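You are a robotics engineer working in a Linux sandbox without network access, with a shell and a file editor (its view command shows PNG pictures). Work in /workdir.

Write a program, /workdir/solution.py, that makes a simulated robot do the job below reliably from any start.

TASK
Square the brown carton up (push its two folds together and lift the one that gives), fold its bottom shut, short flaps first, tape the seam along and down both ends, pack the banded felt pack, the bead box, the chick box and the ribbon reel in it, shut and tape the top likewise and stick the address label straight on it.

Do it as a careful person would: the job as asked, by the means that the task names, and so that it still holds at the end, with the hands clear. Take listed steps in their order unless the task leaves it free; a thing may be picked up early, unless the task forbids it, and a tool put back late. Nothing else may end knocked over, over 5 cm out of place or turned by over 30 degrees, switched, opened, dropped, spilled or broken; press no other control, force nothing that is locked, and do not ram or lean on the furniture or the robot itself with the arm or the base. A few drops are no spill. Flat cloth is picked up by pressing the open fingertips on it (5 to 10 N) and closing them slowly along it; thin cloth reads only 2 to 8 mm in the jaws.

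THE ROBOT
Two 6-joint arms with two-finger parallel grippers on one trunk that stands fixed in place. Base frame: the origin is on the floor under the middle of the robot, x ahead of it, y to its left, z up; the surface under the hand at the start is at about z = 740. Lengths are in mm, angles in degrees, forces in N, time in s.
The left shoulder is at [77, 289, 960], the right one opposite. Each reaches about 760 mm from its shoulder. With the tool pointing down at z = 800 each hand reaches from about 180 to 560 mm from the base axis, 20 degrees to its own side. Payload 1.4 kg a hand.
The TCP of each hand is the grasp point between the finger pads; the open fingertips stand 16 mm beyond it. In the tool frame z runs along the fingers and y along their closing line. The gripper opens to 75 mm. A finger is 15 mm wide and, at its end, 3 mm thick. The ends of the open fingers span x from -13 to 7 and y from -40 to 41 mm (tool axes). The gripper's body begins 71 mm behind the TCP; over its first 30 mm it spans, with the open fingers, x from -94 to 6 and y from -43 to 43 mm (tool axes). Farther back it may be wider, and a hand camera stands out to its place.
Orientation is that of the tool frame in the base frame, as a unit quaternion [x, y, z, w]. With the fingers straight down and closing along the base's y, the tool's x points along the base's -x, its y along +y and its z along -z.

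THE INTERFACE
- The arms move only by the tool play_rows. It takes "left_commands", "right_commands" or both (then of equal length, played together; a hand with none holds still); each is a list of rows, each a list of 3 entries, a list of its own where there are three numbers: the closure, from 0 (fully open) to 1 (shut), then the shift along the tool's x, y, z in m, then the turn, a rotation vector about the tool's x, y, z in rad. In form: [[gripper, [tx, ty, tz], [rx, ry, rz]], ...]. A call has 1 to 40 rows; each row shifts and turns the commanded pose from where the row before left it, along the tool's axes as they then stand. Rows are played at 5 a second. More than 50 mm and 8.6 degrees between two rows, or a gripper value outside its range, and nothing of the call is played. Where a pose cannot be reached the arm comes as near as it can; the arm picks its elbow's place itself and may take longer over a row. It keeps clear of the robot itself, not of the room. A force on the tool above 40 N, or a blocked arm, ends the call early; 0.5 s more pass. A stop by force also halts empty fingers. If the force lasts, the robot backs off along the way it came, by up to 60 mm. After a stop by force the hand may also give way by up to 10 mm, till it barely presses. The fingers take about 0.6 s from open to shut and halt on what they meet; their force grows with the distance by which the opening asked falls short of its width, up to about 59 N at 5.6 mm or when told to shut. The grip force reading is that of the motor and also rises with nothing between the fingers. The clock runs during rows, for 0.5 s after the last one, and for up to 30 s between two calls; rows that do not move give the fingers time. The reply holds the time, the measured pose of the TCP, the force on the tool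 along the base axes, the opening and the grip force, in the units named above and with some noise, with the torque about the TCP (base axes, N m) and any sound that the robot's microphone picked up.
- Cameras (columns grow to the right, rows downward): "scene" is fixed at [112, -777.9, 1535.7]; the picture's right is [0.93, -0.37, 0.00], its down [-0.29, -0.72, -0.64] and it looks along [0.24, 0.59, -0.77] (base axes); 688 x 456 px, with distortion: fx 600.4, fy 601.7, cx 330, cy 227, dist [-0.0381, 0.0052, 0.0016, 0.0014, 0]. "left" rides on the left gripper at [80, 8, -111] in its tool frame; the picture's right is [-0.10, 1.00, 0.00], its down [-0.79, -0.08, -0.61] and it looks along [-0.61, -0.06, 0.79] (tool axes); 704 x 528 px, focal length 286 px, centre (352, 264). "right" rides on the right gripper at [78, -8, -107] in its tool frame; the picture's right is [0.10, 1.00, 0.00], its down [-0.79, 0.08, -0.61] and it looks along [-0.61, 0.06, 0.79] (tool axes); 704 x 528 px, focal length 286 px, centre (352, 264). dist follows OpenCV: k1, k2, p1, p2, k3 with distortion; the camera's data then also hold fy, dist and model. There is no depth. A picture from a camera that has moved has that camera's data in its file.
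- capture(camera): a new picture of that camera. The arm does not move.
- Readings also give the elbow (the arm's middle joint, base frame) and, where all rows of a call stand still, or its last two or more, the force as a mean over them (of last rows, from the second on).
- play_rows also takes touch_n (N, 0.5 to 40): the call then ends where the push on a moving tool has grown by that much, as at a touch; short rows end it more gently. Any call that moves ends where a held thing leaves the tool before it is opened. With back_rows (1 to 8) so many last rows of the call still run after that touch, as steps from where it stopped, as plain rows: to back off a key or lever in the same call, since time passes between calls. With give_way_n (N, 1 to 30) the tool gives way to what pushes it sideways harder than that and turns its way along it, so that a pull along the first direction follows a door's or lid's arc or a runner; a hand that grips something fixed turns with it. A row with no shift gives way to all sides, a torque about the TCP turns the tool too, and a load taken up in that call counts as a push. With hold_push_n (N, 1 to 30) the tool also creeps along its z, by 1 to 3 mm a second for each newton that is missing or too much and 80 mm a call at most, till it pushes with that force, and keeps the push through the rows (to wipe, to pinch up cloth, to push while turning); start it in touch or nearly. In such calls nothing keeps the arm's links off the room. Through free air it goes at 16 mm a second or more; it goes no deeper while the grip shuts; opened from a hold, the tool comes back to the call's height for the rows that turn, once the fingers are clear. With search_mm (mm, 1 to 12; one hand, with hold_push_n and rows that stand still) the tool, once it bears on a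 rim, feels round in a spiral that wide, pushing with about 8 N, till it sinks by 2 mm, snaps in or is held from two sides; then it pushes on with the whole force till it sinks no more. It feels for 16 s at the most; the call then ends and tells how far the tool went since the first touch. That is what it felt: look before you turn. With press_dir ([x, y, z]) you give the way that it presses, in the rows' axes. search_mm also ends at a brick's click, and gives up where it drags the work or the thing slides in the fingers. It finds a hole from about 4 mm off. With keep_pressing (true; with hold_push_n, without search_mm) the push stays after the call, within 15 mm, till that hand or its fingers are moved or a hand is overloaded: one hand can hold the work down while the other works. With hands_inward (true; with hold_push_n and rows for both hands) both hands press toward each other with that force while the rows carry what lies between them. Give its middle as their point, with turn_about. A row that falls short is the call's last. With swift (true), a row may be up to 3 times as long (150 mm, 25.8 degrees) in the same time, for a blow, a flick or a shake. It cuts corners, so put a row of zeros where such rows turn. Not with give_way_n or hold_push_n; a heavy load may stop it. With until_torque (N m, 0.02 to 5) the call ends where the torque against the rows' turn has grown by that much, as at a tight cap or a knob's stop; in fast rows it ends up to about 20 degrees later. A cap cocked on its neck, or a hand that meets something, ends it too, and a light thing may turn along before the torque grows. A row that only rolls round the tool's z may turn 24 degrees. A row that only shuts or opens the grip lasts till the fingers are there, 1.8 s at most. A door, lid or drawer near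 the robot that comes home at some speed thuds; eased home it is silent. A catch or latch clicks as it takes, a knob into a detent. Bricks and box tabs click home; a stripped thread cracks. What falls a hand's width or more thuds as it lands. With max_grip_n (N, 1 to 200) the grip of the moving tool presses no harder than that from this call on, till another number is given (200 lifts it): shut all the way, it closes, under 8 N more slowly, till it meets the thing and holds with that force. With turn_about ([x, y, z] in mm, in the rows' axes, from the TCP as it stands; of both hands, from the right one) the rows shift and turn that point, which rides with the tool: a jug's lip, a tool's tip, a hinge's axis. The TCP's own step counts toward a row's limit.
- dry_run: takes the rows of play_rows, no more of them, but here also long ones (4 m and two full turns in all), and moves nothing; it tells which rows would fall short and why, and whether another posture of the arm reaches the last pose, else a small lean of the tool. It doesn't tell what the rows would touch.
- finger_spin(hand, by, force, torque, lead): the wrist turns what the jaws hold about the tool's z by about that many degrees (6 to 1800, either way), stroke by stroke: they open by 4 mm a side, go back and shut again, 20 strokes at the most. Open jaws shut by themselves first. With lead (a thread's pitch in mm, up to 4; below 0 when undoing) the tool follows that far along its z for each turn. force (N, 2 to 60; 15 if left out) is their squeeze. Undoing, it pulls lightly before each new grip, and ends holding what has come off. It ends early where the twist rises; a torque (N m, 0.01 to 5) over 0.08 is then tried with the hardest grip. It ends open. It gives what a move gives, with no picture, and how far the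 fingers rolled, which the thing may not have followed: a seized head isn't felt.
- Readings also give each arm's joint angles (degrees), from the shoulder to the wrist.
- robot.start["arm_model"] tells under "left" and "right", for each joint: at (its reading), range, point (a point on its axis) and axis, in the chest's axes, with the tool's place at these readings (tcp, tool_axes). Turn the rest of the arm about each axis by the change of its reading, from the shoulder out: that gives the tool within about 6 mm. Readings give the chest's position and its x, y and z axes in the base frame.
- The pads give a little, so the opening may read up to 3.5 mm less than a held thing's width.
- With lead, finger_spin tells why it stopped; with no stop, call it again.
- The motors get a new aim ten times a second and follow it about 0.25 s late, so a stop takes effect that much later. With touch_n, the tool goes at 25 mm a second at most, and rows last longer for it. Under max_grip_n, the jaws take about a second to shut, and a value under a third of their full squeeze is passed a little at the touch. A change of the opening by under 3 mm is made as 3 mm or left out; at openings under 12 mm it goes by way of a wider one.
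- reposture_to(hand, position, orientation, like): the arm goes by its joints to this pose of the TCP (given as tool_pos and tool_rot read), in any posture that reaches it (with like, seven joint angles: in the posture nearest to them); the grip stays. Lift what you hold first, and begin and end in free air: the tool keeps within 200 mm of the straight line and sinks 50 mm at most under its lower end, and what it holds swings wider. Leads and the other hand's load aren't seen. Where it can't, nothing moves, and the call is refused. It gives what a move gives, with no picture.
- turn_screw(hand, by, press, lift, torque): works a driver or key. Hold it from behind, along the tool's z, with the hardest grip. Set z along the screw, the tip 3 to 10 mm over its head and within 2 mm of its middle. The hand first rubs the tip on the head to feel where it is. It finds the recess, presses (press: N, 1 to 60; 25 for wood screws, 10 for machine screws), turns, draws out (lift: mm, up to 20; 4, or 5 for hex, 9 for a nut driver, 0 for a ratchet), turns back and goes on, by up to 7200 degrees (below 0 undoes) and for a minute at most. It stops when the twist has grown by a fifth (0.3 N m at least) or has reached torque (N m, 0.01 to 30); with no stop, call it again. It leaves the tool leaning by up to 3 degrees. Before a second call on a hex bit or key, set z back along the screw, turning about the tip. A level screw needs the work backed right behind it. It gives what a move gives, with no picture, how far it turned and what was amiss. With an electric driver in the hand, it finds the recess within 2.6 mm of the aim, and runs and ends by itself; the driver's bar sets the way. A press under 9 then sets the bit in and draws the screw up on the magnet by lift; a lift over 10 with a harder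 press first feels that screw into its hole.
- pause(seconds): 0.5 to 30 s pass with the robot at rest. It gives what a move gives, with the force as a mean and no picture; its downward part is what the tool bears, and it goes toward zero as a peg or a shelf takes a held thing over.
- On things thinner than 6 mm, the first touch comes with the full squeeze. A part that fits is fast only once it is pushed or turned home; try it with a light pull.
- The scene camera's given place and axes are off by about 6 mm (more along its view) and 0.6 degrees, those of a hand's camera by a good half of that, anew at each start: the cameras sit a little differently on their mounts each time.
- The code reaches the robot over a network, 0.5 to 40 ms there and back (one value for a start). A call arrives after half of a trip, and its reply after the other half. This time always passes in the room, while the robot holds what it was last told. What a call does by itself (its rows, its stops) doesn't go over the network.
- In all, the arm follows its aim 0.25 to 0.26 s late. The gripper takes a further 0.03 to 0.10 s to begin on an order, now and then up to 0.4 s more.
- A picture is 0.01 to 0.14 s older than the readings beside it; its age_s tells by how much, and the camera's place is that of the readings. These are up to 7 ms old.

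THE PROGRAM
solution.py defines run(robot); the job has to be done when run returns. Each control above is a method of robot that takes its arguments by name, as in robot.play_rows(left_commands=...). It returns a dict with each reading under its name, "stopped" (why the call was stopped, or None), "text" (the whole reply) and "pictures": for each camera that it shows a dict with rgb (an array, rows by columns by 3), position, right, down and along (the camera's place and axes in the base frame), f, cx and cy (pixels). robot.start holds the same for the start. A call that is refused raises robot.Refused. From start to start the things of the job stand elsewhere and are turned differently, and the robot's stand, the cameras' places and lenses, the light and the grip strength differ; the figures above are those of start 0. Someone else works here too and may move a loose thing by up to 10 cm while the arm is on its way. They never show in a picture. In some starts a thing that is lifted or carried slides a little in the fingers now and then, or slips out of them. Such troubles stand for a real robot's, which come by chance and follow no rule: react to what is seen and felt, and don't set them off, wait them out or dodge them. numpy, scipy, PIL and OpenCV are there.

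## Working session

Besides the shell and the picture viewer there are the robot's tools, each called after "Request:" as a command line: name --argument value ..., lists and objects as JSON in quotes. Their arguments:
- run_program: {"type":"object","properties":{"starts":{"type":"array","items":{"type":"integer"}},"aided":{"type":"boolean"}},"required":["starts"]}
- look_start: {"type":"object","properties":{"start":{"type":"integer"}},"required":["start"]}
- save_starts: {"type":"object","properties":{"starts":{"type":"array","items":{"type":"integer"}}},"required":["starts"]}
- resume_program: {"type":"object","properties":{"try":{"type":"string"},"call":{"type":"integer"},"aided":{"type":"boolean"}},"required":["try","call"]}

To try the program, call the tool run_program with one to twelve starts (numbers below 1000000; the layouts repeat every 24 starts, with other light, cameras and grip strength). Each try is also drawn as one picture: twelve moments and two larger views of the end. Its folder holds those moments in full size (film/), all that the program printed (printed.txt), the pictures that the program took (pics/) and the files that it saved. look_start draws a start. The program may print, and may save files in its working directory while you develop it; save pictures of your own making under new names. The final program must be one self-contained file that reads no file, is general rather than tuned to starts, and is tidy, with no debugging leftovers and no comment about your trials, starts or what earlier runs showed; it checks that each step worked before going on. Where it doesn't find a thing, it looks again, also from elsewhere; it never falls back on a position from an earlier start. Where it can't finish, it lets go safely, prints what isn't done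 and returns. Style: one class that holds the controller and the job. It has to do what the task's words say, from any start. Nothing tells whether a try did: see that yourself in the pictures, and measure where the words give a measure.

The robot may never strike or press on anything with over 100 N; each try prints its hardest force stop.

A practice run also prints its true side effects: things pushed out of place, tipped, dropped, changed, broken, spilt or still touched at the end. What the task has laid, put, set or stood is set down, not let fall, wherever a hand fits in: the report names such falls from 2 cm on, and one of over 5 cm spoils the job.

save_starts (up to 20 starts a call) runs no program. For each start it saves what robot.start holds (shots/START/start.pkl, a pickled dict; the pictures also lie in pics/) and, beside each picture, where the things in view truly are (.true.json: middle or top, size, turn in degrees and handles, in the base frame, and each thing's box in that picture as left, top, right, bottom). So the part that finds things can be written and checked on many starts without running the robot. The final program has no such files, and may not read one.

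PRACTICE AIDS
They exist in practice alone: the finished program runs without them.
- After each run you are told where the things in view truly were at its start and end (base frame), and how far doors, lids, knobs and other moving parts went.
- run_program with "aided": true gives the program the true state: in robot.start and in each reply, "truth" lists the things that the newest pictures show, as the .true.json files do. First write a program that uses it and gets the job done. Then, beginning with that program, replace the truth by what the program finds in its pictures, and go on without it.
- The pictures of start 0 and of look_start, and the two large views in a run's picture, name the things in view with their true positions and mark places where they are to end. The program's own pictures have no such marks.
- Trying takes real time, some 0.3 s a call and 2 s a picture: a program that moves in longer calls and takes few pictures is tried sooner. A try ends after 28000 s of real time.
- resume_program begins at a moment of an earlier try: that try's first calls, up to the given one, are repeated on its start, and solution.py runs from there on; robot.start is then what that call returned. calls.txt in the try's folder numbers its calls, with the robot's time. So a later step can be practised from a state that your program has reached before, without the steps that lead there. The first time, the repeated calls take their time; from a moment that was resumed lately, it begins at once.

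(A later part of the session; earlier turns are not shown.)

View /workdir/runs/101_start16/film.png

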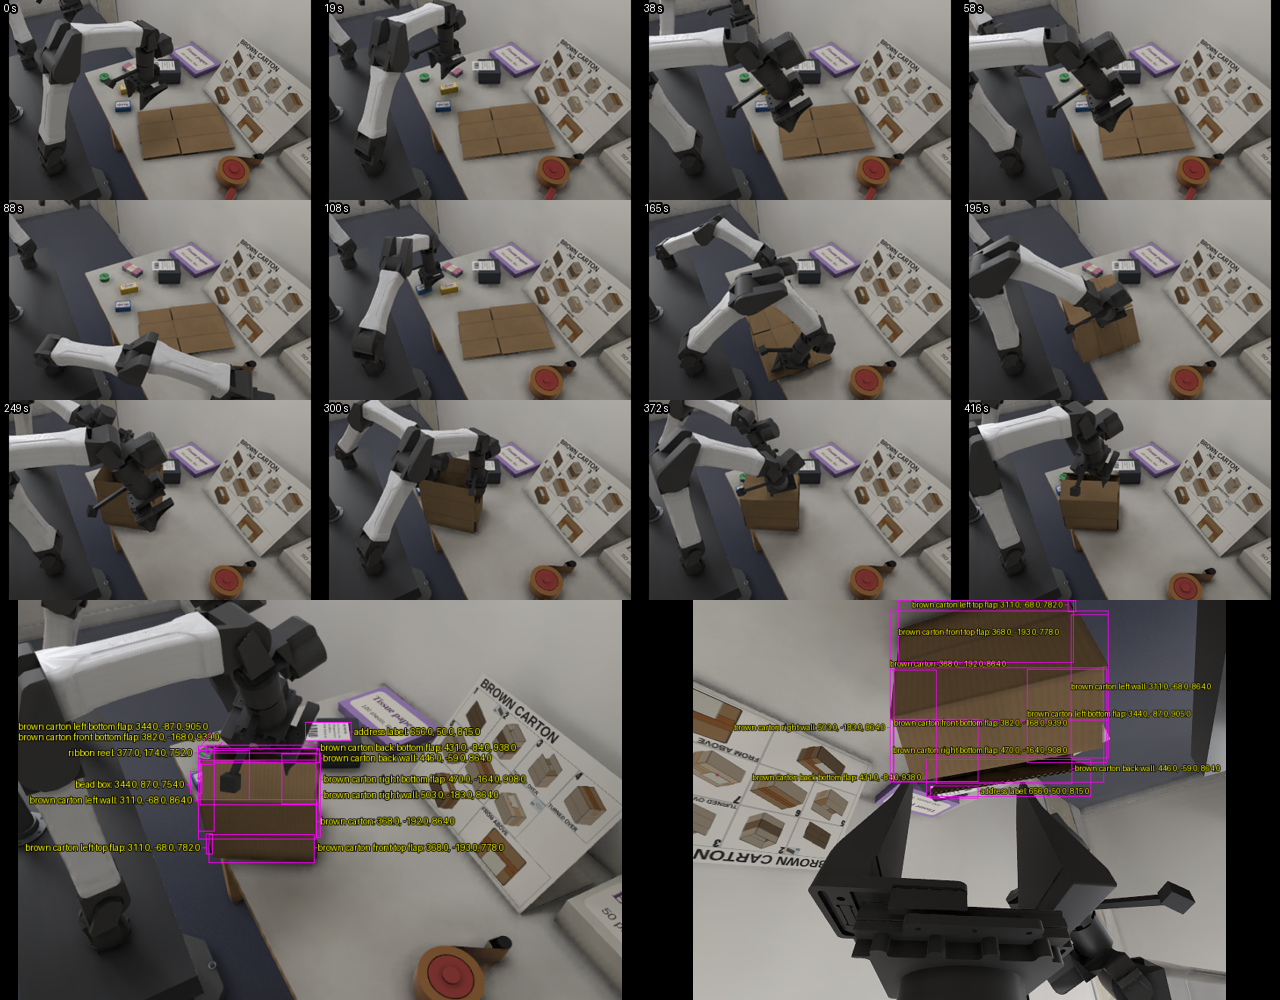

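```bash
cd /workdir && cat > slips.py <<'E'
import sys; sys.path.insert(0,'/workdir')
from dev import *
for d in sorted(glob.glob('/workdir/runs/%s_start*'%sys.argv[1])):
  last={}; out=[]
  for f in sorted(glob.glob(d+'/state/*.pk'),key=lambda f:int(os.path.basename(f)[:-3])):
    s=pickle.load(open(f,'rb')); r=s['reading']
    for h in SIDE:
        if s['held'][h]:
            v=(s['held'][h][0],r[h+'_grip_width'],r[h+'_grip_force'])
            if h not in last or abs(v[1]-last[h][1])>.8 or abs(v[2]-last[h][2])>4: out.append('%s%d %s %.1f/%.0f'%('' if h in last else '\n  '+h[0]+' ',s['calls'],'' if h in last else v[0].split()[0],*v[1:])); last[h]=v
        else: last.pop(h,0)
  print(d[-14:],' '.join(out))
E
python3 slips.py 101; sed -n '/step 1 /,/step 2 /p' runs/101_start3/log.txt | cut -c1-150 | grep -v 'x1 0.9[5-9] .* d \[-\?[0-2] -\?[0-2] -\?[0-2]\]'; sed -n '/step 10 /,/step 11 /p' runs/101_start3/log.txt | cut -c1-150
```

```text
uns/101_start1 
  l 74 flap 2.6/51
ns/101_start13 
  l 57 chick 38.9/16 
  l 89 flap 2.9/52 
  r 153 gun 21.8/52 
  r 219 gun 21.8/52 
  r 290 flap 2.6/52 
  l 305 felt 42.7/7 
  r 320 felt 42.0/8 
  r 340 bead 44.2/19 
  l 361 chick 38.9/17 
  r 376 chick 38.9/16 
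  l 397 ribbon 52.8/19 
  r 412 ribbon 52.8/20 
  r 429 flap 2.6/52 
  r 492 gun 21.8/52
ns/101_start16 
  r 56 bead 44.1/18 
  l 106 flap 2.7/52 
  r 172 gun 26.6/6
uns/101_start3 
  l 57 chick 38.9/16 
  l 212 flap 2.7/53 
  r 276 gun 21.8/52 
  r 345 flap 2.7/53 
  l 360 felt 42.2/8 
  r 375 felt 43.6/6 
  l 396 bead 44.2/16 
  r 438 bead 44.1/16 
  l 459 chick 38.7/15 
  r 474 chick 39.0/16 
  r 494 ribbon 53.2/15 
  r 511 flap 2.6/53 
  r 574 gun 21.8/53 
  l 649 label 0.1/53
 48  88.2 == step 1 turn the tape gun to the hand cpu 0
 72 138.7    fit carton 2 x1 0.98 [385 -202 -135] d [-11 2 -2]
 80 157.4    fit carton 2 x1 0.99 [351 -187 -95] d [1 3 -5]
 88 175.1    fit carton 2 x1 0.99 [349 -187 -93] d [-1 3 -3]
Trouble while trying to square the carton up: the flat carton doesn't come to where it has room.
Trouble while trying to square the carton up: the flat carton doesn't come to where it has room.
207 451.4    fit carton 2 x1 0.93 [340 -258 -2 3 -0 -0 -0 2 -0 -0 0 -1] d [-7 -3 -2]
207 451.4 BOX [334 -264 819] az87 x[-0.06 -1.00 -0.00]z[1.00 -0.06 0.00] rw:93
          skew 89
207 451.4 == step 2 square the carton up cpu 106
387 820.5 == step 10 pack the felt pack cpu 4
390 824.8    fit bead box 1 x1 0.79 [197 181 184] d [1 0 -0]
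390 824.8    fit bead box 1 x1 0.79 [198 181 184] d [2 0 -0]
405 853.9    fit bead box 1 x1 0.96 [368 -69 5] d [-2 1 0]
Trouble while trying to pack the bead box: the fingers missed the bead box.
418 881.6    fit carton 2 x1 0.93 [414 -265 -0 -2 5 2 6 -0 90 90 90 90] d [-1 -0 -0]
418 881.6 BOX [408 -270 790] az168  bbf:90 btf:1 ftf:1 ltf:1 rbf:90 rw:88
421 889.3 inside bead box False
421 889.3 felt [4 36 20] -0; bead [-4 161 14] -162; chick [-25 493 17] -78; ribbon [-205 227 12] 102;
423 893.6    fit bead box 1 x1 -0.00 [369 -73 4] d [2 -4 -2]
423 893.6    fit bead box 1 x1 0.24 [402 -94 71] d [35 -24 65]
426 898.2    fit bead box 2 x1 0.15 [426 -70 8] d [59 -0 3]
426 898.2    fit bead box 2 x4 0.30 [439 -108 7] d [11 -16 -8]
426 898.2    fit bead box 2 x4 -0.03 [428 304 30] d [0 0 0]
426 898.2    fit bead box 2 x4 -0.04 [428 -480 75] d [0 0 0]
429 902.1    fit bead box 2 x1 0.17 [424 -66 12] d [57 3 6]
429 902.1    fit bead box 2 x4 0.83 [439 -106 8] d [7 -2 -7]
432 906.5    fit bead box 1 x1 0.95 [439 -106 7] d [-0 -0 -1]
440 919.3    fit carton 1 x1 0.87 [414 -264 0 -2 6 2 4 2 90 90 90 90] d [0 0 0]
450 932.9 inside bead box True
450 932.9 felt [4 36 20] -0; bead [8 38 47] 179; chick [-26 493 17] -78; ribbon [-206 226 12] 102;
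450 932.9 == step 11 pack the bead box cpu 14
```

```bash
cd /workdir && cat > drift.py <<'E'
import sys; sys.path.insert(0,'/workdir')
from dev import *
import re
for d in sorted(sum([glob.glob('/workdir/runs/%s_start*'%a) for a in sys.argv[1:]],[])):
  out=[]
  for c,i in re.findall(r'(\d+) +[\d.]+ == step (\d+)',open(d+'/log.txt').read()):
    if int(i) in(3,4,5,6,7,15,16,17,18):
        s=pickle.load(open(d+'/state/%s.pk'%c,'rb')); w=s['work']
        out.append('%s%s:%s'%(f0(w) if i in('3','15') else '',i,f0([*s['box'][0][:2]-w,arctan(s['box'][1][1,0],s['box'][1][0,0])+180-141])))
  print(d[-7:],' '.join(out))
E
python3 drift.py 101
```

```text
_start1 [425 -100]3:[-12 7 1] 4:[-11 14 0] 5:[-12 12 2] 6:[-16 20 1]
start13 [425 -115]3:[-10 13 1] 4:[-6 10 4] 5:[-8 14 7] 6:[-10 14 5] 7:[-11 -1 1] [445 -100]15:[-9 -4 2] 16:[-14 -5 3] 17:[-15 -5 2]
start16 [425 -130]3:[-5 8 0] 4:[-1 6 -1] 5:[-8 -2 9] 6:[-11 4 8]
_start3 [425 -130]3:[-11 8 1] 4:[-11 9 -0] 5:[-16 2 -2] 6:[-17 6 -0] 7:[-17 1 1] [435 -145]15:[-2 1 -1] 16:[-4 1 -1] 17:[-6 3 -1] 18:[-8 2 -1]
```

```bash
cd /workdir && cat ed.py && cat > /tmp/e.py <<'E'
import sys; sys.path.insert(0,'/workdir')
from ed import *
# shift with half-folded long flaps; bring is not fatal
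sub(50,'''blocks=self.surroundings("carton") + open_carton(box, folds)))
        return self.plan(hand, knots, 0 * Z, 40, PARKED, rigid=True)''','''blocks=self.surroundings("carton") + open_carton(box, yielding)))
        return self.plan(hand, knots, 0 * Z, 32, PARKED, rigid=True)''')
sub(50,'''        slant, side = combinations(range(-60, 61, 6), (1, -1))
        knots = []''','''        yielding = {name: deg if deg < 30 else 90 for name, deg in folds.items()}
        slant, side = combinations(range(-60, 61, 6), (1, -1))
        knots = []''')
sub(50,'self.let_go(hand, 40)','self.let_go(hand, 32)')
sub(90,'standing(self.work, WORK_AZIMUTH, HALF_HEIGHT + FLAP + 3)','standing(self.work + LAG, WORK_AZIMUTH, HALF_HEIGHT + FLAP + 3)')
sub(20,'TOP_ARMS = ','LAG = vec(11, -9)  # by so much a carton that hangs from its flap trails the hand\nTOP_ARMS = ')
# making room ends
cut(38,'    def squaring_place(self):','    def free_places','''    def squaring_place(self, leeway):
        """The flat carton's own place if that is nearly as good as the best one near it, else the best one."""
        place = self.places["flat carton"]
        best = min(np.column_stack(combinations(range(350, 451, 20), range(-240, -89, 25), (-96, -90))),
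                   key=lambda goal: self.awkwardness(goal) + np.linalg.norm(goal - place) / 100 + np.linalg.norm(goal - FLAT_PLACE) / 70
                   + 0.7 * sum(self.gap([name], self.flat_zones(goal)) < 10 for name in GOODS))
        near = np.linalg.norm((place - best) * vec(1, 1, 2)) < 4 * leeway
        return place if near or self.awkwardness(place) < self.awkwardness(best) + leeway else best

''')
sub(38,'''        for _ in range(6):
            goal = self.squaring_place()''','''        for leeway in (2.5, 2.5, 3, 4, 6, 8):
            goal = self.squaring_place(leeway)''')
# the state that matches best
cut(35,'    def spot(self, views, name):','    def on_top','''    def spot(self, views, name):
        """Look for a thing in some views, near its place first; tells how well it matches, and its model's arguments."""
        model = self.model(name)
        score, arguments = self.best_fit(views, model, [0 * Z])
        if score < GOOD_MATCH + 0.1 * (name == "carton"):
            other = self.best_fit(views, model, SHIFTS) if name == "carton" else self.find(views, name)
            score, arguments = other if other[0] > score + 0.03 else (score, arguments)
        return score, self.right_way_round(views, arguments) if name == "flat carton" and score > GOOD_MATCH else arguments

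    def locate(self, name):
        """Look for a thing from afar, at last from all round, and tell the views that show it.

        The carton may be as it is expected to be, or still as it was last seen.
        """
        target, states = self.corners(name).mean(0), [(self.box, self.bends)]
        if "carton" in name and self.last_seen[1] is not self.bends:
            states.append(self.last_seen)
        for look in (lambda: self.overview(target), lambda: self.overview(target, slant=0.3), self.tour):
            with suppress(Trouble):
                views, found = look(), []
                for state in states:
                    if not found or found[0][0] < SURE_MATCH:
                        found.append((*self.spot(views, self.recall(*state) if "carton" in name else name), state))
                score, arguments, state = max(found, key=lambda fit: fit[0])
                good = score > (FAIR_MATCH if name in GOODS else GOOD_MATCH - 0.1 * ("carton" not in name))
                if "carton" in name:
                    name = self.recall(*(state if good else states[0]))
                if good:
                    self.adopt(name, arguments)
                    return views
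        raise Trouble(f"the {name} can't be found as it should be")

''')
sub(28,'FAIR_MATCH, GOOD_MATCH = 0.5, 0.8','FAIR_MATCH, GOOD_MATCH, SURE_MATCH = 0.5, 0.8, 0.93')
sub(28,'"gun": range(-56, 57, 8)','"gun": range(-180, 180, 8)')
# the gun: slide from anywhere
sub(25,'TURNING_GRIP = vec(-235, 32, -2), frame(vec(sin(10), 0, -cos(10)), -X)\n','')
cut(70,'    def gun_grip(self','    def take_gun','''    def gun_grip(self, place, heights):
        """Joint angles of the right arm for the taping grip on the lying gun, at these heights above it."""
        (origin, axes), (point, tool) = lying_gun(place), TAPING_GRIP
        return self.solve("right", origin + apply(axes, point) + times(heights, Z), axes @ tool)

    def grasp_gun(self, planner):
        """Take hold of the handle at the second knot of a way, and tell the way."""
        way = self.approach("gun", lambda: {"right": planner(self.places["gun"])})["right"]
        self.settle("right", way["q"][1])
        if not 17 < self.jaws("right", 0) < 29:
            self.release_gun(way["q"][:1])
            raise Trouble("the fingers missed the tape gun's handle")
        return way

    def release_gun(self, way_out):
        self.let_go("right", 48)
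        self.play({"right": way_out + self.sag["right"]}, mm=20)

    def plan_slide(self, start, goal):
        """A way on which the hand takes the lying gun by its handle and slides it, about its roll, to a place."""
        along, pitch, roll, side = combinations((-180, -210, -235, -265), range(-40, 41, 10), (-24, -12, 0, 12, 24), (1, -1))
        tool = turn(X, roll) @ frame(times(sin(pitch), X) - times(cos(pitch), Z), times(side, X))
        dislike = np.abs(along + 235) / 60 + np.abs(pitch) / 30 + np.abs(roll) / 3
        centre, axes, half = self.blocks["back"]
        others = self.surroundings("gun", "table", "back") + [(centre + 70 * X, axes, half)]
        knots, crowding = [], 0
        for share, height, lifted in [(0, 70, 0), (0, 0, 0), *[(share, 6, 1) for share in np.linspace(0, 1, 6)], (1, 0, 0), (1, 70, 0)]:
            origin, axes = gun = lying_gun(between(start, goal, share, ROLL))
            crowding += np.maximum(GUN_BALLS[:, 3] + 10 - block_gaps(origin + GUN_BALLS[:, :3] @ axes.T, others), 0).max()
            knots.append(dict(place=origin + apply(axes, times(along, X) + 32 * Y) + times(height - 2 + lifted * np.abs(roll), Z),
                              axes=axes @ tool, dislike=dislike, blocks=others + [self.blocks["table"], *gun_blocks(gun).values()][:-1]))
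        way = self.plan("right", knots, 0 * Z, 48, PARKED, rigid=True, touching=True)
        return way and {**way, "cost": way["cost"] + 2 * crowding, "goal": goal}

    def slide_gun(self, goal):
        """Slide the gun to a place, or as far toward it as the wrist can follow."""

        def planner(start):
            swing, ways = (goal[2] - start[2] + 180) % 360 - 180, []
            for swing in (swing, swing - 360 * np.sign(swing))[:1 + (abs(swing) > 90)]:
                for share in (1, 0.6, 0.3):
                    way = self.plan_slide(start, between(start, vec(*goal[:2], start[2] + swing), share, ROLL))
                    ways += [(way["cost"] + (1 - share) * (200 + abs(swing)) + abs(swing) / 4, way)] if way else []
            return min(ways, key=lambda entry: entry[0])[1] if ways else None

        way = self.grasp_gun(planner)
        self.follow({"right": way}, range(2, 9), mm=12, deg=4)
        self.note("gun", way["goal"])
        self.release_gun(way["q"][9:])
        if not self.glance("gun", ["right"]):
            self.locate("gun")

    def gun_lies_at(self, goal):
        first, last = (gun[0] + gun[1] @ ROLL for gun in map(lying_gun, (self.places["gun"], goal)))
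        return np.linalg.norm(last - first) < 20 and cos(goal[2] - self.places["gun"][2]) > cos(9)

    def plan_take(self, place):
        """A way to the taping grip, which has the camera toward the gun's nose, and up with the gun."""
        q = self.gun_grip(place, [70, 0, 40, 90])
        room = min(margin(q).min(), self.clearance("right", q, self.surroundings("gun", "table")).min())
        return dict(q=q, opening=48, room=room) if room > 3 else None

    def handy_place(self):
        """A place near the one at which the gun was found, and from which the hand can take it for taping."""
        start = self.gun_home

        def moved(step):
            return start + step - np.pad(((turn(Z, start[2] + step[2]) - turn(Z, start[2])) @ ROLL)[:2], (0, 1))

        def room(step):
            aside = 0.1 if self.ashore(patch(moved(step), -150, -50, 110)) > 10 else -0.3
            return min((self.plan_take(moved(step)) or {"room": -20})["room"], 18) - np.abs(step) @ vec(0.04, -aside, 0.02)

        return moved(max(np.column_stack(combinations((0, -40, -80), (0, -20), range(-20, 91, 5))), key=room))

    def gun_is_handy(self):
        return self.gun_lies_at(self.handy_place()) or (self.plan_take(self.places["gun"]) or {"room": 0})["room"] > 9

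    def ready_gun(self):
        self.slide_gun(self.handy_place())

''')
sub(70,'''        self.grasp_gun(TAPING_GRIP)
        gun = lying''','''        self.achieve("turn the tape gun to the hand", self.ready_gun, self.gun_is_handy)
        way = self.grasp_gun(self.plan_take)
        gun = lying''')
sub(70,'''        if not self.play({"right": self.gun_grip(self.places["gun"], TAPING_GRIP, [40, 90]) + self.sag["right"]}, mm=12):
            raise Trouble("the tape gun slipped")''','''        self.gun_sight = self.view("right").mask("gun")
        self.play({"right": way["q"][2:] + self.sag["right"]}, mm=12)
        self.check_gun()

    def check_gun(self):
        """The hand's camera has to show the gun as it did when the jaws had shut on it."""
        sight = self.view("right").mask("gun")
        if (sight & self.gun_sight).sum() < 0.0 * (sight | self.gun_sight).sum():
            raise Trouble("the tape gun has slid in the fingers")''')
sub(70,'self.release_gun(self.places["gun"], TAPING_GRIP)','self.release_gun(self.gun_grip(self.places["gun"], [30, 70]))')
sub(70,'''        for along in (-145, -134):
            self.roll(lane, along, -3, -3)
''','''        for along in (-145, -134):
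            self.roll(lane, along, -3, -3)
        self.check_gun()
''')
sub(70,'''        self.hold_top([''','''        self.check_gun()
        self.hold_top([''')
sub(70,'''        self.bring(self.work, WORK_AZIMUTH)
        self.take_gun()''','''        self.bring(self.work, WORK_AZIMUTH)
        self.take_gun()''')
sub(30,'self.gun_home = self.gun_in_hand = None','self.gun_home = self.gun_in_hand = self.gun_sight = None')
cut(90,'    def ready_gun(self):','    def stands','')
sub(90,'''        self.forget("things")
''','''        self.forget("things")
        self.gun_home = self.places["gun"]
''')
sub(90,'("turn the tape gun to the hand", self.ready_gun, None)','("turn the tape gun to the hand", self.ready_gun, self.gun_is_handy)')
sub(90,'lambda: self.slide_gun(lambda: self.gun_home), None)','lambda: self.slide_gun(self.gun_home), lambda: self.gun_lies_at(self.gun_home))')
# a thing that has left the hand is looked for
sub(90,'''            if self.held[hand]:
                with suppress(Trouble):
                    self.put_down(hand)
        if self.places:
''','''            if self.held[hand]:
                with suppress(Trouble):
                    self.put_down(hand)
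        while self.lost:
            with suppress(Trouble):
                self.locate(self.lost.pop())
        if self.places:
''')
sub(30,'self.last_seen, self.attempt = (None, None), 0','self.last_seen, self.attempt, self.lost = (None, None), 0, []')
sub(30,'''                if slip:
                    self.lose(slip.group(2))
                return False''','''                if slip:
                    name = self.lose(slip.group(2))
                    self.lost += [name] * (name in self.places)
                    raise Trouble(f"the {name} has slipped out of the fingers")
                return False''')
sub(30,'''        """Note that a hand is empty again; till it has been seen, the thing counts as being where it was."""''','''        """Note that a hand is empty again and tell what it held, which counts as being where it was till it has been seen."""''')
sub(30,'''            self.note(name, self.places[name])

    def let_go''','''            self.note(name, self.places[name])
        return name

    def let_go''')
sub('dev.py','''    def glance(s,name,hands)''','''    def check_gun(s):
        if isinstance(s.robot,Mock): return
        try: super().check_gun()
        finally:
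            p=s.reading['pictures']['right']; m=View('right',s.angles('right'),p,s.white['right']).mask('gun'); r=s.gun_sight
            P,R=s.pose('right',None,s.gun_in_hand[0]); G=R@s.gun_in_hand[1]; t=s.T['red tape gun']
            s.say('gun iou %.3f area %d %d shift'%((m&r).sum()/(m|r).sum(),r.sum(),m.sum()),f1(np.argwhere(m).mean(0)-np.argwhere(r).mean(0)) if m.any() else '', 'true',f0(G.T@(A(*t['centre'])-P)-A(-141.5,49.5,0)))
    def glance(s,name,hands)''')
sub('dev.py',"            if 'holding' in s.__dict__","            if s.gun_home is None and 'gun' in s.places: s.gun_home=s.places['gun']\n            if 'holding' in s.__dict__")
E
python3 /tmp/e.py && cat > /tmp/g1.py <<'E'
import sys; sys.path.insert(0,'/workdir')
from x3 import *
for k in (0,1,2,3,4,5,6,7,8,9,10,11,12,13,14,16):
    g=Blind(k); g.say=lambda *a:0; go(g,0,1); t=time.time(); h=g.handy_place(); old=g.plan_slide; n=[0]; og=g.release_gun
    def rel(w): n[0]+=1; og(w)
    g.release_gun=rel
    go(g,1,2); print(k,f0(g.gun_home),f0(h),'%.0f'%g.plan_take(h)['room'],f0(g.places['gun']),n,end=' '); go(g,19,20); print(f0(g.places['gun']),n,'%.1f s'%(time.time()-t))
g=Blind(13); g.say=lambda *a:0; go(g,0,2); g.expect(upright(*standing(TOP_WORK,141,50)),SHUT,SHUT); rng=np.random.default_rng(0)
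for it in range(25):
    yaw=rng.uniform(-180,180); roll=A(rng.uniform(400,620),rng.uniform(-560,-330),0); 
    if it==0: yaw=114; roll=A(609,-397,0)+turn(Z,yaw)@(A(141.5,-49.5,0)+ROLL)
    p=A(*(roll-turn(Z,yaw)@ROLL)[:2],yaw); g.forget('gun')
    if block_gaps(lying_gun(p)[0]+GUN_BALLS[:,:3]@turn(Z,yaw).T,g.surroundings('table','back')).min()<20 or (lying_gun(p)[0]+turn(Z,yaw)@A(-290,32,0))[0]>720: continue
    g.note('gun',p); L=[]; og=Dev.release_gun
    g.release_gun=lambda w:(L.append(f0(g.places['gun'])),og(g,w)); g.recover=lambda:0; t=time.time()
    try: go(g,1,2); r='ok'
    except Trouble as e: r='FAIL'
    print(f0(roll[:2]),'%.0f'%yaw,'handle',f0((lying_gun(p)[0]+turn(Z,yaw)@A(-227,32,0))[:2]),r,*L,'%.1f s'%(time.time()-t))
E
python3 /tmp/g1.py 2>&1 | uniq
```

```text
def sub(f,*pairs):
    f='/workdir/src/'+[n for n in sorted(__import__('os').listdir('/workdir/src')) if n.startswith(str(f))][0] if isinstance(f,int) else f
    s=open(f).read()
    for a,b in zip(pairs[::2],pairs[1::2]):
        assert a in s,(f,a); s=s.replace(a,b)
    open(f,'w').write(s)
def cut(f,a,b,new):
    f='/workdir/src/'+[n for n in sorted(__import__('os').listdir('/workdir/src')) if n.startswith(str(f))][0] if isinstance(f,int) else f
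    s=open(f).read(); i=s.index(a); j=s.index(b,i+1) if b else len(s); open(f,'w').write(s[:i]+new+s[j:])
0 [512 -606 6] [521 -577 21] 19 [521 -577 21] [1] [512 -606 6] [2] 2.6 s
1 [627 -555 5] [637 -515 35] 18 [637 -515 35] [1] [627 -555 5] [2] 1.9 s
2 [647 -484 30] [645 -484 40] 18 [645 -484 40] [1] [647 -484 30] [2] 2.4 s
3 [510 -657 5] [518 -627 20] 19 [518 -627 20] [1] [510 -657 5] [2] 2.6 s
4 [705 -552 17] [627 -521 32] 19 [627 -521 32] [1] [705 -552 17] [2] 1.6 s
5 [661 -586 -17] [657 -483 38] 20 [657 -483 38] [1] [661 -586 -17] [2] 1.4 s
6 [685 -604 -6] [666 -527 34] 20 [666 -527 34] [1] [685 -604 -6] [2] 1.4 s
7 [637 -552 3] [608 -502 38] 19 [608 -502 38] [1] [637 -552 3] [2] 1.5 s
8 [602 -606 8] [610 -566 28] 21 [610 -566 28] [1] [602 -606 8] [2] 1.8 s
9 [635 -490 25] [634 -480 40] 22 [634 -480 40] [1] [635 -490 25] [2] 1.9 s
10 [515 -693 8] [521 -673 18] 22 [515 -693 8] [0] [515 -693 8] [0] 0.3 s
11 [720 -501 8] [645 -451 43] 20 [645 -451 43] [1] [720 -501 8] [2] 1.4 s
12 [545 -677 12] [550 -657 22] 21 [545 -677 12] [0] [545 -677 12] [0] 0.3 s
13 [565 -549 5] [575 -519 30] 21 [575 -519 30] [1] [565 -549 5] [2] 1.7 s
14 [665 -692 6] [593 -662 21] 17 [593 -662 21] [1] [665 -692 6] [2] 1.5 s
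16 [716 -562 27] [636 -542 37] 16 [636 -542 37] [1] [716 -562 27] [2] 1.5 s
[585 -364] 114 handle [660 -468] ok [575 -519 30] 0.7 s
[560 -435] 38 handle [479 -533] ok 0.2 s
[407 -392] 129 handle [506 -474] ok [575 -519 30] 1.1 s
[590 -435] -117 handle [623 -312] ok [575 -519 30] 0.9 s
[493 -553] -72 handle [430 -443] ok [575 -519 30] 1.0 s
[548 -411] -135 handle [618 -305] ok [575 -519 -330] 0.9 s
[484 -331] 42 handle [408 -433] ok [575 -519 30] 1.2 s
[486 -529] 68 handle [462 -655] ok [575 -519 30] 0.9 s
[516 -489] 80 handle [519 -616] ok [575 -519 30] 0.8 s
[596 -345] -5 handle [469 -360] ok [575 -519 30] 0.9 s
[526 -486] -51 handle [427 -405] ok [575 -519 30] 0.9 s
[474 -470] 34 handle [385 -561] ok 0.2 s
[450 -417] 140 handle [563 -476] ok [575 -519 30] 1.0 s
[593 -547] -94 handle [575 -420] ok [575 -519 30] 0.9 s
[433 -456] -59 handle [346 -363] ok [575 -519 30] 1.6 s
[451 -548] 107 handle [512 -660] ok [575 -519 30] 0.7 s
[444 -539] -34 handle [326 -490] ok [575 -519 30] 1.6 s
[466 -405] 29 handle [369 -489] ok [575 -519 30] 1.2 s
[607 -476] -108 handle [622 -349] ok [575 -519 30] 0.9 s
[538 -347] -142 handle [621 -249] ok [575 -519 -330] 0.9 s
[610 -445] -21 handle [484 -423] ok [575 -519 30] 0.9 s
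```

```bash
cd /workdir && cat > /tmp/e.py <<'E'
import sys; sys.path.insert(0,'/workdir')
from ed import *
cut(70,'    def gun_lies_at','    def plan_take','''    def gun_lies_at(self, goal, mm=20, deg=9):
        first, last = (gun[0] + gun[1] @ ROLL for gun in map(lying_gun, (self.places["gun"], goal)))
        return np.linalg.norm(last - first) < mm and cos(goal[2] - self.places["gun"][2]) > cos(deg)

''')
cut(70,'    def gun_is_handy','    def ready_gun','''    def gun_is_handy(self):
        way = self.plan_take(self.places["gun"])
        return bool(way) and self.gun_lies_at(self.handy_place(), *((40, 20) if way["room"] > 9 else ()))

''')
sub(70,'''        origin, axes = lying_gun(self.places["gun"])
        self.travel''','''        self.places["gun"] = self.handy_place()
        origin, axes = lying_gun(self.places["gun"])
        self.travel''')
E
python3 /tmp/e.py; cat > solution.py <<'E'
import sys; sys.path.insert(0,'/workdir')
from x3 import *
@guarded
def run(robot):
    g=Dev(robot,None,at=(101,162,16)); go(g,7,8)
E
./fk.sh 5
```

```text
225 487.8 == step 7 tape the bottom cpu 5
```

Request:
resume_program --try "101_start16" --call 162 --aided true

```text
start 16: the program ran to its end; ended at 566 s after 110 calls; force stops 0; side effects: none; picture: runs/102_start16/film.png
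truly, at the start (base frame, mm): brown carton middle [491.0, -267.0, 742.0], turned -20.0 degrees; banded felt pack middle [532.0, 167.0, 753.0], turned -68.0 degrees; brown carton inside top [477.0, -307.0, 818.0], turned -20.0 degrees; bead box middle [384.0, -63.0, 754.0], turned 158.0 degrees; chick box middle [454.0, 33.0, 757.0], turned -11.0 degrees; ribbon reel middle [377.0, 174.0, 752.0], turned 122.0 degrees; address label middle [656.0, 50.0, 815.0], turned -117.0 degrees; brown carton left wall middle [458.0, -256.0, 748.0], turned to 2.0 degrees (shut 90.0, open 0.0); brown carton left bottom flap middle [430.0, -333.0, 748.0], turned to 0.0 degrees (shut 90.0, open 0.0); brown carton left top flap middle [485.0, -178.0, 748.0], turned to 0.0 degrees (shut 90.0, open 0.0); brown carton front bottom flap middle [462.0, -349.0, 742.0], turned to 0.0 degrees (shut 90.0, open 0.0); brown carton front top flap middle [520.0, -186.0, 742.0], turned to 0.0 degrees (shut 90.0, open 0.0); brown carton back wall middle [632.0, -318.0, 751.0], turned to 178.0 degrees (shut 90.0, open 0.0); brown carton back bottom flap middle [603.0, -399.0, 751.0], turned to 0.0 degrees (shut 90.0, open 0.0); brown carton back top flap middle [661.0, -236.0, 751.0], turned to 0.0 degrees (shut 90.0, open 0.0); brown carton right top flap middle [693.0, -252.0, 744.0], turned to -0.0 degrees (shut 90.0, open 0.0)
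truly, at the end (base frame, mm): brown carton middle [354.0, -209.0, 864.0], turned -37.0 degrees; banded felt pack middle [532.0, 167.0, 753.0], turned -68.0 degrees; brown carton inside top [400.0, -148.0, 906.0], turned -37.0 degrees; bead box middle [344.0, 87.0, 754.0], turned -179.0 degrees; chick box middle [454.0, 34.0, 757.0], turned -11.0 degrees; ribbon reel middle [377.0, 174.0, 752.0], turned 122.0 degrees; address label middle [656.0, 50.0, 815.0], turned -117.0 degrees; brown carton back bottom flap middle [425.0, -119.0, 912.0], turned to 90.4 degrees (shut 90.0, open 0.0); brown carton left bottom flap middle [342.0, -104.0, 905.0], turned to 94.5 degrees (shut 90.0, open 0.0); brown carton front bottom flap middle [377.0, -179.0, 912.0], turned to 90.5 degrees (shut 90.0, open 0.0); brown carton back wall middle [448.0, -88.0, 864.0], turned to 90.7 degrees (shut 90.0, open 0.0); brown carton right bottom flap middle [460.0, -193.0, 907.0], turned to 92.5 degrees (shut 90.0, open 0.0); brown carton left wall middle [312.0, -81.0, 864.0], turned to 89.3 degrees (shut 90.0, open 0.0); brown carton right wall middle [490.0, -217.0, 864.0], turned to 89.3 degrees (shut 90.0, open 0.0); brown carton back top flap middle [448.0, -89.0, 778.0], turned to 1.0 degrees (shut 90.0, open 0.0); brown carton left top flap middle [312.0, -81.0, 782.0], turned to 0.3 degrees (shut 90.0, open 0.0)
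truly, parts that move: brown carton left wall turns from 90 (shut) to 0 (open) degrees: 2 at the start, 2 to 135 on the way, 89.3 at the end; brown carton left bottom flap turns from 90 (shut) to 0 (open) degrees: 0 at the start, 0 to 156.1 on the way, 94.5 at the end; brown carton left top flap turns from 90 (shut) to 0 (open) degrees: 0 at the start, 0 to 0.4 on the way, 0.3 at the end; brown carton front bottom flap turns from 90 (shut) to 0 (open) degrees: 0 at the start, -1.7 to 90.6 on the way, 90.5 at the end; brown carton front top flap turns from 90 (shut) to 0 (open) degrees: 0 at the start, -2.1 to 4.2 on the way, 1.4 at the end; brown carton back wall turns from 90 (shut) to 0 (open) degrees: 178 at the start, 45 to 178 on the way, 90.7 at the end; brown carton back bottom flap turns from 90 (shut) to 0 (open) degrees: 0 at the start, -16.8 to 90.5 on the way, 90.4 at the end; brown carton back top flap turns from 90 (shut) to 0 (open) degrees: 0 at the start, 0 to 3.5 on the way, 1 at the end
```

```bash
cd /workdir; cut -c1-170 runs/102*/log.txt; python3 slips.py 102
```

```text
165 384.9    fit gun 1 x1 0.51 [648 -558 35] d [11 -4 3]
165 384.9    fit gun 1 x1 0.97 [671 -565 33] d [33 -11 2]
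Trouble while trying to tape the bottom: the hands find no way to the gun.
170 392.4    fit carton 2 x1 0.97 [412 -126 -0 -4 90 90 50 47 -1 -0 4 -2] d [-2 0 -0]
170 392.4 BOX [407 -125 864] az149  bbf:48 btf:2 fbf:46 ftf:-1 lbf:95 rbf:90 rw:91
173 398.2    fit carton 1 x1 0.98 [412 -126 -1 -3 90 90 48 47 -1 -0 4 -2] d [-0 -0 -1]
182 410.5    fit carton 2 x1 0.86 [402 -160 3 -0 90 90 20 43 1 -3 1 -2] d [-23 -30 3]
182 410.5    fit carton 2 x8 0.95 [401 -158 3 -2 90 90 49 42 0 -1 1 -2] d [-24 -28 3]
182 410.5 BOX [395 -156 864] az144  bbf:47 btf:1 fbf:44 ftf:2 lbf:95 rbf:90 rw:90
185 419.1    fit carton 1 x1 0.95 [401 -157 -1 -1 90 90 47 42 0 -1 1 -0] d [-0 1 -1]
194 431.7    fit carton 2 x1 0.86 [404 -148 1 -4 90 90 26 44 -0 4 1 -2] d [-21 -18 1]
194 431.7    fit carton 2 x8 0.94 [408 -149 -0 -1 90 90 50 41 -0 -2 1 -2] d [-17 -19 -0]
194 431.7 BOX [400 -148 864] az142  bbf:48 btf:1 fbf:45 ftf:2 lbf:95 rbf:90 rw:89
197 442.1    fit gun 1 x1 0.98 [673 -566 32] d [2 -2 -1]
205 450.6    fit gun 1 x1 0.98 [641 -546 36] d [4 -3 -1]
207 451.9    fit gun 1 x1 0.99 [642 -548 35] d [2 -2 -0]
214 458.6 gun iou 0.967 area 44525 44324 shift [-1.3 -0.8] true [-2 2 -2]
216 463.8    fit carton 1 x1 0.91 [407 -148 1 -1 90 90 47 46 -0 -2 1 -2] d [-1 1 1]
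224 480.6 gun iou 0.937 area 44525 44954 shift [-2.2 -0.3] true [-1 -7 -4]
248 517.1 gun iou 0.933 area 44525 44953 shift [-2.6 -2.7] true [-6 -8 -4]
  !! 261  {'heard': 'snap'}
272 566.3    fit carton 2 x1 0.95 [408 -152 1 0 90 90 102 81 -0 -3 1 -2] d [1 -2 1]
272 566.3 BOX [401 -149 864] az143  bbf:90 btf:1 fbf:90 lbf:94 rbf:92 rw:89
272 566.3 == step 7 tape the bottom cpu 14
ns/102_start16 
  r 176 flap 2.5/51 
  r 188 flap 2.7/51 
  r 212 gun 21.9/51
```

```bash
cd /workdir && cat > /tmp/e.py <<'E'
import sys; sys.path.insert(0,'/workdir')
from ed import *
sub(10,'''    """A step of the job can't be done."""
''','''    """A step of the job can't be done."""


class NoWay(Trouble):
    """The arms can't get at something."""
''')
sub(30,'raise Trouble(f"the {hand} hand finds no way to {what}")','raise NoWay(f"the {hand} hand finds no way to {what}")',
 'raise Trouble(f"the hands find no way to {what}")','raise NoWay(f"the hands find no way to {what}")',
 'raise Trouble(f"the hands find no way to the {name}")','raise NoWay(f"the hands find no way to the {name}")',
 'raise Trouble("there is no free way for the arms")','raise NoWay("there is no free way for the arms")',
 'self.last_seen, self.attempt, self.lost = (None, None), 0, []','self.last_seen, self.lost, self.attempt, self.cramped = (None, None), [], 0, False')
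sub(85,'raise Trouble("the right hand finds no way','raise NoWay("the right hand finds no way')
sub(90,'''            self.attempt = attempt
            try:''','''            self.attempt, self.cramped = attempt, isinstance(last, NoWay)
            try:''','''        for attempt in range(ATTEMPTS):
''','''        last = None
        for attempt in range(ATTEMPTS):
''','''                self.recover()
        if not (reached''','''                last = trouble
                self.recover()
        if not (reached''')
cut(50,'    def plan_lay(self','    def lay_down','''    def plan_squeeze(self, start, path, spot, squeeze):
        """Ways on which the fingertips hold the tall carton by its long walls while it goes through some poses.

        The poses are crosswise, each with the weight that a hand bears. The fingers hold only with their ends, so they
        have to point nearly straight at the walls.
        """
        steps = ([(*start, 0, gap, force) for gap, force in ((18, 0), (3, 0), (0, squeeze))] + [(*pose, 0, squeeze) for pose in path]
                 + [(*path[-1], gap, 0) for gap in (3, 28)])
        knots = {hand: [] for hand in SIDE}
        for centre, axes, weight, gap, force in steps:
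            blocks = self.surroundings("carton") + [whole_carton((centre, axes), (FLAP, 40), CROSSWISE + 40 * Y)]
            for hand in SIDE:
                out = -SIDE[hand] * axes[:, 0]
                knot = press_knot(centre + out * (CROSSWISE[0] + gap) + axes @ spot, out, force, blocks,
                                  ATTITUDES[ATTITUDES[:, :, 2] @ out < -cos(36)])
                knots[hand].append({**knot, "force": knot["force"] + weight * Z, "dislike": 8 * knot["dislike"]})
        return self.plan_both("squeeze the carton", {hand: dict(knots=knots[hand], point=TIP, opening=0, touching=True) for hand in SIDE})

''')
cut(50,'    def lay_down','    # ------------------------------------------------------------------ sliding','''    def lay_down(self):
        """Both hands lift the carton left of its middle, so that it turns by its own weight, and set it on its right end."""
        self.bring(self.work, WORK_AZIMUTH + 2)
        start = crosswise(self.box)

        def planner(azimuth):
            goal = lying(start[0][:2] + 40 * X[:2], azimuth, CROSSWISE)
            path = [(*pose, 0.5) for _, *pose in self.flight(start, goal, -90, (FLAP, 2), CROSSWISE)]
            return goal, self.plan_squeeze(start, path + [(goal[0] - 2 * Z, goal[1], 0)], vec(0, -55, -5), 8)

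        goal, ways = first_way(planner, (80, 70, 90, 60))
        self.approach("carton", lambda: ways)
        self.expect((goal[0], goal[1] @ turn(Z, 90)), SHUT, OPEN)
        self.follow(ways, range(1, len(ways["left"]["q"])), mm=8, deg=3.5)
        self.locate("carton")

''')
cut(50,'    def plan_shift(self',None,'''    def plan_shift(self, hand, poses):
        """A way on which one hand takes the carton by a flap that stands up, and slides it; a function gives its poses."""
        folds = dict(zip(FLAPS, self.bends[1:5]))
        slant, side = combinations(range(-60, 61, 6), (1, -1))
        knots = []
        for share, back in [(0, 65), (0, 0), (0.33, 0), (0.67, 0), (1, 0), (1, 65)]:
            box, places, tools = poses(share), [], []
            for name in (name for name in FLAPS if folds[name] < 30):
                point, normal = on_flap(box, name, folds[name], FLAP - 14, off=0)
                fingers = times(cos(slant), unit(crease(box, name)[0] - point)) + times(sin(slant), np.cross(Z, crease(box, name)[1]))
                places.append(point - back * fingers)
                tools.append(frame(fingers, times(side, np.cross(normal, fingers))))
            knots.append(dict(place=np.vstack(places), axes=np.vstack(tools), dislike=np.tile(np.abs(slant) / 40, len(tools)),
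                              blocks=self.surroundings("carton") + open_carton(box, folds)))
        return self.plan(hand, knots, 0 * Z, 40, PARKED, rigid=True)

    def shift(self, place, swing):
        """Slide the carton to a place and turn it: by a flap if one stands up, else by its walls or on its top."""
        centre, axes = self.box

        def poses(share, height=0.0):
            return centre + share * vec(*place - centre[:2], 0) + height * Z, turn(Z, share * swing) @ axes

        if min(self.bends[1:5]) < 30:
            ways = self.approach("carton", lambda: self.best_hand(lambda hand: self.plan_shift(hand, poses)))
            hand, = ways
            self.settle(hand, ways[hand]["q"][1])
            self.take_flap(hand)
            self.follow(ways, [2, 3, 4], mm=10)
            self.let_go(hand, 40)
            self.follow(ways, [5], mm=15)
        elif min(self.bends[5:]) < 30:
            path = [(*crosswise(poses(share)), 0) for share in (0.33, 0.67, 1)]
            ways = first_way(lambda along: self.plan_squeeze(crosswise(self.box), path, vec(0, along, -10), 5), (-30, 0, -60, 30))
            self.follow(self.approach("carton", lambda: ways), range(1, 8))
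        else:
            self.follow(self.approach("carton", lambda: self.plan_drag(
                lambda share: poses(share, HALF_HEIGHT + CARD / 2), TOP_ARMS, 11, 75)), range(1, 8))
        self.expect(poses(1), self.bends[1:5], self.bends[5:], self.bends[0])
        self.locate("carton")

    def bring(self, place, azimuth):
        """Bring the carton toward a place unless it is near enough; where the hands found no way it has to be nearer."""
        for _ in range(3):
            centre, axes = self.box
            swing = (azimuth - arctan(axes[1, 0], axes[0, 0]) + 90) % 180 - 90
            if max(np.linalg.norm(place - centre[:2]) / 28, abs(swing) / 10) > (0.4 if self.cramped else 1):
                with suppress(NoWay):
                    first_way(lambda share: self.shift(centre[:2] + share * (place - centre[:2]), share * swing), (1, 0.5))
''')
sub(20,'def crease(box','''def crosswise(box):
    """The same pose, with x across the seam."""
    return box[0], box[1] @ turn(Z, -90)


def crease(box''','((90, 0), (85, 50), (85, -50))','((90, 22), (90, -22))')
sub(10,'def blend(knots','''def first_way(planner, options):
    """What a planner gives for the first option for which it finds a way."""
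    for option in options[:-1]:
        with suppress(NoWay):
            return planner(option)
    return planner(options[-1])


def blend(knots''')
sub(38,'def plan_drag(self, poses, arms):','def plan_drag(self, poses, arms, push=7, above=50):',
 '((0, 50, 0), (0, 4, 0), (0, 0, 7), (0.33, 0, 7), (0.67, 0, 7), (1, 0, 7), (1, 4, 0), (1, 50, 0))','[(0, above, 0), (0, 4, 0), *[(share, 0, push) for share in (0, 0.33, 0.67, 1)], (1, 4, 0), (1, above, 0)]')
# taping: check the reach first
cut(70,'    def hold_top(self','    def tape_up','''    def plan_hold(self, lane):
        """A way on which the left hand's shut fingertips hold the carton down on its tape, out of the gun's way."""
        centre, axes = self.box
        blocks = self.surroundings("carton") + [whole_carton(self.box, (FLAP, 0))]
        beside = [self.roller_angles(lane, *step) for step in ((90, ON_TOP, -52), (ON_WALL, -3, -52), (ON_WALL, -3, -25))]
        tools, ways = ATTITUDES[ATTITUDES[:, 2, 2] < -cos(45)], []
        for along, across in ((0, 10), (25, 10), (0, 35), (25, 35), (-20, 35), (0, 55)):
            spot = centre + axes @ vec(along, across, HALF_HEIGHT + CARD / 2)
            knots = [press_knot(spot + height * Z, Z, force, blocks, tools) for height, force in ((40, 0), (3, 0), (0, 15))]
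            ways.append(self.plan("left", knots, TIP, 0, dict(q=beside, opening=22), rigid=True, touching=True))
        return min(filter(None, ways), key=lambda way: way["cost"], default=None)

    def lane_room(self, lane):
        """How far the right arm stays from the ends of its joints and from the robot's beam while it tapes."""
        q = np.array([self.roller_angles(lane, *step) for step in (
            (-152, -2, -3), (-ON_WALL, ON_TOP, -3), (5, ON_TOP, -32), (90, ON_TOP, -52), (ON_WALL, ON_TOP, -52), (ON_WALL, -3, -52),
            (ON_WALL, -3, -25), (ON_WALL + 40, 40, -40))])
        return min(margin(q).min(), self.clearance("right", q, [self.blocks["beam"]]).min() + 5)

''')
cut(70,'        self.hold_flaps()\n        lane','        self.tape_up(lane)','''        lane = self.new_lane()
        holding = {"left": self.plan_hold(lane)}
        if not holding["left"] or self.lane_room(lane) < 2:
            raise NoWay("the hands find no way along the seam")
        self.hold_flaps()
''')
cut(70,'        self.check_gun()\n        self.hold_top','        whole = self.tape_down','''        self.arrive(holding)
        self.follow(holding, [1, 2])
''')
sub(70,'< 0.0 * (sight','< 0.8 * (sight')
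sub(70,'''        self.take_gun()
        self.tape()''','''        self.achieve("take the tape gun", self.take_gun)
        self.tape()''')
sub(70,'''self.on_top(self.see_flaps((90, 90, 80, 80)))''','''self.on_top(self.locate("carton"))''')
E
python3 /tmp/e.py; cat > /tmp/t1.py <<'E'
import sys; sys.path.insert(0,'/workdir')
from x3 import *
g=Blind(13); g.say=lambda *a:0; go(g,0,2); g.forget(*GOODS,'carton'); g.take_gun(); 
for nm,h,low,W in(('bottom',127,OPEN,WORK),('top',53,SHUT,TOP_WORK)):
  print(nm)
  for dy in(-60,-25,20):
    for az in(131,141,151):
      o=[]
      for dx in(-40,-20,0,20,40):
        g.expect(upright(*standing(W+A(dx,dy),az,h)),(90,90,47,47),low); l=g.new_lane(); w=g.plan_hold(l); o.append('%3.0f %3s'%(g.lane_room(l),'%.0f'%w['cost'] if w else '-'))
      print(dy,az,' | '.join(o))
g.lay_gun(); g.approach0=g.approach
class Done(Exception): pass
def app(n,p):
    w=p()
    if not all(w.values()): raise NoWay()
    raise Done('%.0f'%sum(x['cost'] for x in w.values()))
g.approach=app
for nm,h,up,low,W in(('bottom open',127,OPEN,OPEN,WORK),('bottom',127,(90,90,47,47),OPEN,WORK),('top open',53,(90,90,0,0),SHUT,TOP_WORK),('top',53,(90,90,47,47),SHUT,TOP_WORK)):
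  o=[]; t=time.time()
  for d,sw in[(0*X,12),(0*X,-12)]+[(r*heading(a),0) for r in(40,90) for a in range(0,360,60)]:
    g.expect(upright(*standing(W+d[:2],141+sw,h)),up,low)
    try: g.bring(W,141); o.append('-')
    except Done as e: o.append(str(e))
  print(nm,*o,'%.0f s'%(time.time()-t))
E
time python3 /tmp/t1.py
```

```text
bottom
-60 131  27   3 |  31   7 |  33  16 |  34  19 |  34  19
-60 141  21   3 |  21   4 |  21   8 |  21  11 |  22  15
-60 151  11   1 |  11   2 |  10   4 |  11   8 |  11  15
-25 131  27   3 |  31   5 |  34   8 |  37  15 |  41   -
-25 141  28   1 |  27   3 |  27   3 |  28   7 |  29   9
-25 151  16   1 |  16   1 |  16   2 |  16   2 |  17   7
20 131  27   7 |  30  10 |  33  12 |  36   - |  39   -
20 141  33   1 |  37   1 |  37   1 |  38   1 |  38   5
20 151  25   1 |  24   1 |  24   1 |  24   1 |  25   1
top
-60 131  -1   2 |  13   3 |  23  12 |  25  15 |  25  16
-60 141  -3   1 |   7   3 |  13   5 |  14   8 |  16  13
-60 151  -3   1 |  -1   1 |  -0   1 |   1   3 |   2   8
-25 131  -1   2 |  13   2 |  29   5 |  30  12 |  30  11
-25 141  -3   1 |   7   1 |  21   2 |  22   1 |  21   7
-25 151  -3   0 |   6   1 |   7   1 |   8   1 |  10   3
20 131  -1   2 |  13   3 |  32   4 |  35   8 |  35   9
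20 141  -3   0 |   7   0 |  24   1 |  26   1 |  26   1
20 151  -3   0 |   6   0 |  18   0 |  18   0 |  19   0
bottom open 5 5 5 5 5 5 5 5 6 7 6 6 6 5 1 s
bottom 15 - 29 29 22 22 15 15 - 202 26 40 26 26 5 s
top open 4 4 4 4 4 4 4 3 6 6 4 4 4 4 1 s
top 32 32 32 32 32 32 32 32 34 33 33 34 33 34 8 s
real	0m29.265s
user	0m28.785s
sys	0m0.642s
```

```bash
cd /workdir && cat > solution.py <<'E'
import sys; sys.path.insert(0,'/workdir')
from x3 import *
@guarded
def run(robot):
    g=Dev(robot,None,at=(101,162,16))
    for p,sw in((A(450,-90),-8),(A(400,-130),5),(A(430,-110),-5)):
        g.shift(p,sw)
E
./fk.sh 5
```

```text
(no output)
```

Request:
resume_program --try "101_start16" --call 162 --aided true

```text
start 16: the program ran to its end; ended at 426 s after 21 calls; force stops 0; side effects: none; picture: runs/103_start16/film.png
truly, at the start (base frame, mm): brown carton middle [491.0, -267.0, 742.0], turned -20.0 degrees; banded felt pack middle [532.0, 167.0, 753.0], turned -68.0 degrees; brown carton inside top [477.0, -307.0, 818.0], turned -20.0 degrees; bead box middle [384.0, -63.0, 754.0], turned 158.0 degrees; chick box middle [454.0, 33.0, 757.0], turned -11.0 degrees; ribbon reel middle [377.0, 174.0, 752.0], turned 122.0 degrees; address label middle [656.0, 50.0, 815.0], turned -117.0 degrees; brown carton left wall middle [458.0, -256.0, 748.0], turned to 2.0 degrees (shut 90.0, open 0.0); brown carton left bottom flap middle [430.0, -333.0, 748.0], turned to 0.0 degrees (shut 90.0, open 0.0); brown carton left top flap middle [485.0, -178.0, 748.0], turned to 0.0 degrees (shut 90.0, open 0.0); brown carton front bottom flap middle [462.0, -349.0, 742.0], turned to 0.0 degrees (shut 90.0, open 0.0); brown carton front top flap middle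 [520.0, -186.0, 742.0], turned to 0.0 degrees (shut 90.0, open 0.0); brown carton back wall middle [632.0, -318.0, 751.0], turned to 178.0 degrees (shut 90.0, open 0.0); brown carton back bottom flap middle [603.0, -399.0, 751.0], turned to 0.0 degrees (shut 90.0, open 0.0); brown carton back top flap middle [661.0, -236.0, 751.0], turned to 0.0 degrees (shut 90.0, open 0.0); brown carton right top flap middle [693.0, -252.0, 744.0], turned to -0.0 degrees (shut 90.0, open 0.0)
truly, at the end (base frame, mm): brown carton middle [393.0, -177.0, 864.0], turned -23.0 degrees; banded felt pack middle [532.0, 167.0, 753.0], turned -68.0 degrees; bead box middle [344.0, 87.0, 754.0], turned -179.0 degrees; chick box middle [459.0, 41.0, 757.0], turned -19.0 degrees; ribbon reel middle [377.0, 174.0, 752.0], turned 122.0 degrees; address label middle [656.0, 50.0, 815.0], turned -117.0 degrees; brown carton back bottom flap middle [447.0, -64.0, 938.0], turned to 48.0 degrees (shut 90.0, open 0.0); brown carton front bottom flap middle [404.0, -152.0, 939.0], turned to 46.1 degrees (shut 90.0, open 0.0); brown carton left bottom flap middle [357.0, -80.0, 905.0], turned to 94.9 degrees (shut 90.0, open 0.0); brown carton back wall middle [458.0, -38.0, 864.0], turned to 92.6 degrees (shut 90.0, open 0.0); brown carton right bottom flap middle [494.0, -134.0, 908.0], turned to 90.4 degrees (shut 90.0, open 0.0); brown carton left wall middle [322.0, -64.0, 864.0], turned to 87.4 degrees (shut 90.0, open 0.0); brown carton right wall middle [529.0, -150.0, 864.0], turned to 87.4 degrees (shut 90.0, open 0.0); brown carton back top flap middle [458.0, -38.0, 778.0], turned to 0.3 degrees (shut 90.0, open 0.0); brown carton front top flap middle [393.0, -177.0, 778.0], turned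 to 0.1 degrees (shut 90.0, open 0.0); brown carton left top flap middle [323.0, -64.0, 782.0], turned to 0.3 degrees (shut 90.0, open 0.0)
truly, parts that move: brown carton left wall turns from 90 (shut) to 0 (open) degrees: 2 at the start, 2 to 90.6 on the way, 87.4 at the end; brown carton left bottom flap turns from 90 (shut) to 0 (open) degrees: 0 at the start, 0 to 95 on the way, 94.9 at the end; brown carton left top flap turns from 90 (shut) to 0 (open) degrees: 0 at the start, 0 to 0.3 on the way, 0.3 at the end; brown carton front bottom flap turns from 90 (shut) to 0 (open) degrees: 0 at the start, 0 to 46.2 on the way, 46.1 at the end; brown carton front top flap turns from 90 (shut) to 0 (open) degrees: 0 at the start, -0.9 to 0.1 on the way, 0.1 at the end; brown carton back wall turns from 90 (shut) to 0 (open) degrees: 178 at the start, 89.3 to 178 on the way, 92.6 at the end; brown carton back bottom flap turns from 90 (shut) to 0 (open) degrees: 0 at the start, 0 to 48.1 on the way, 48 at the end; brown carton back top flap turns from 90 (shut) to 0 (open) degrees: 0 at the start, -0.3 to 2 on the way, 0.3 at the end
```

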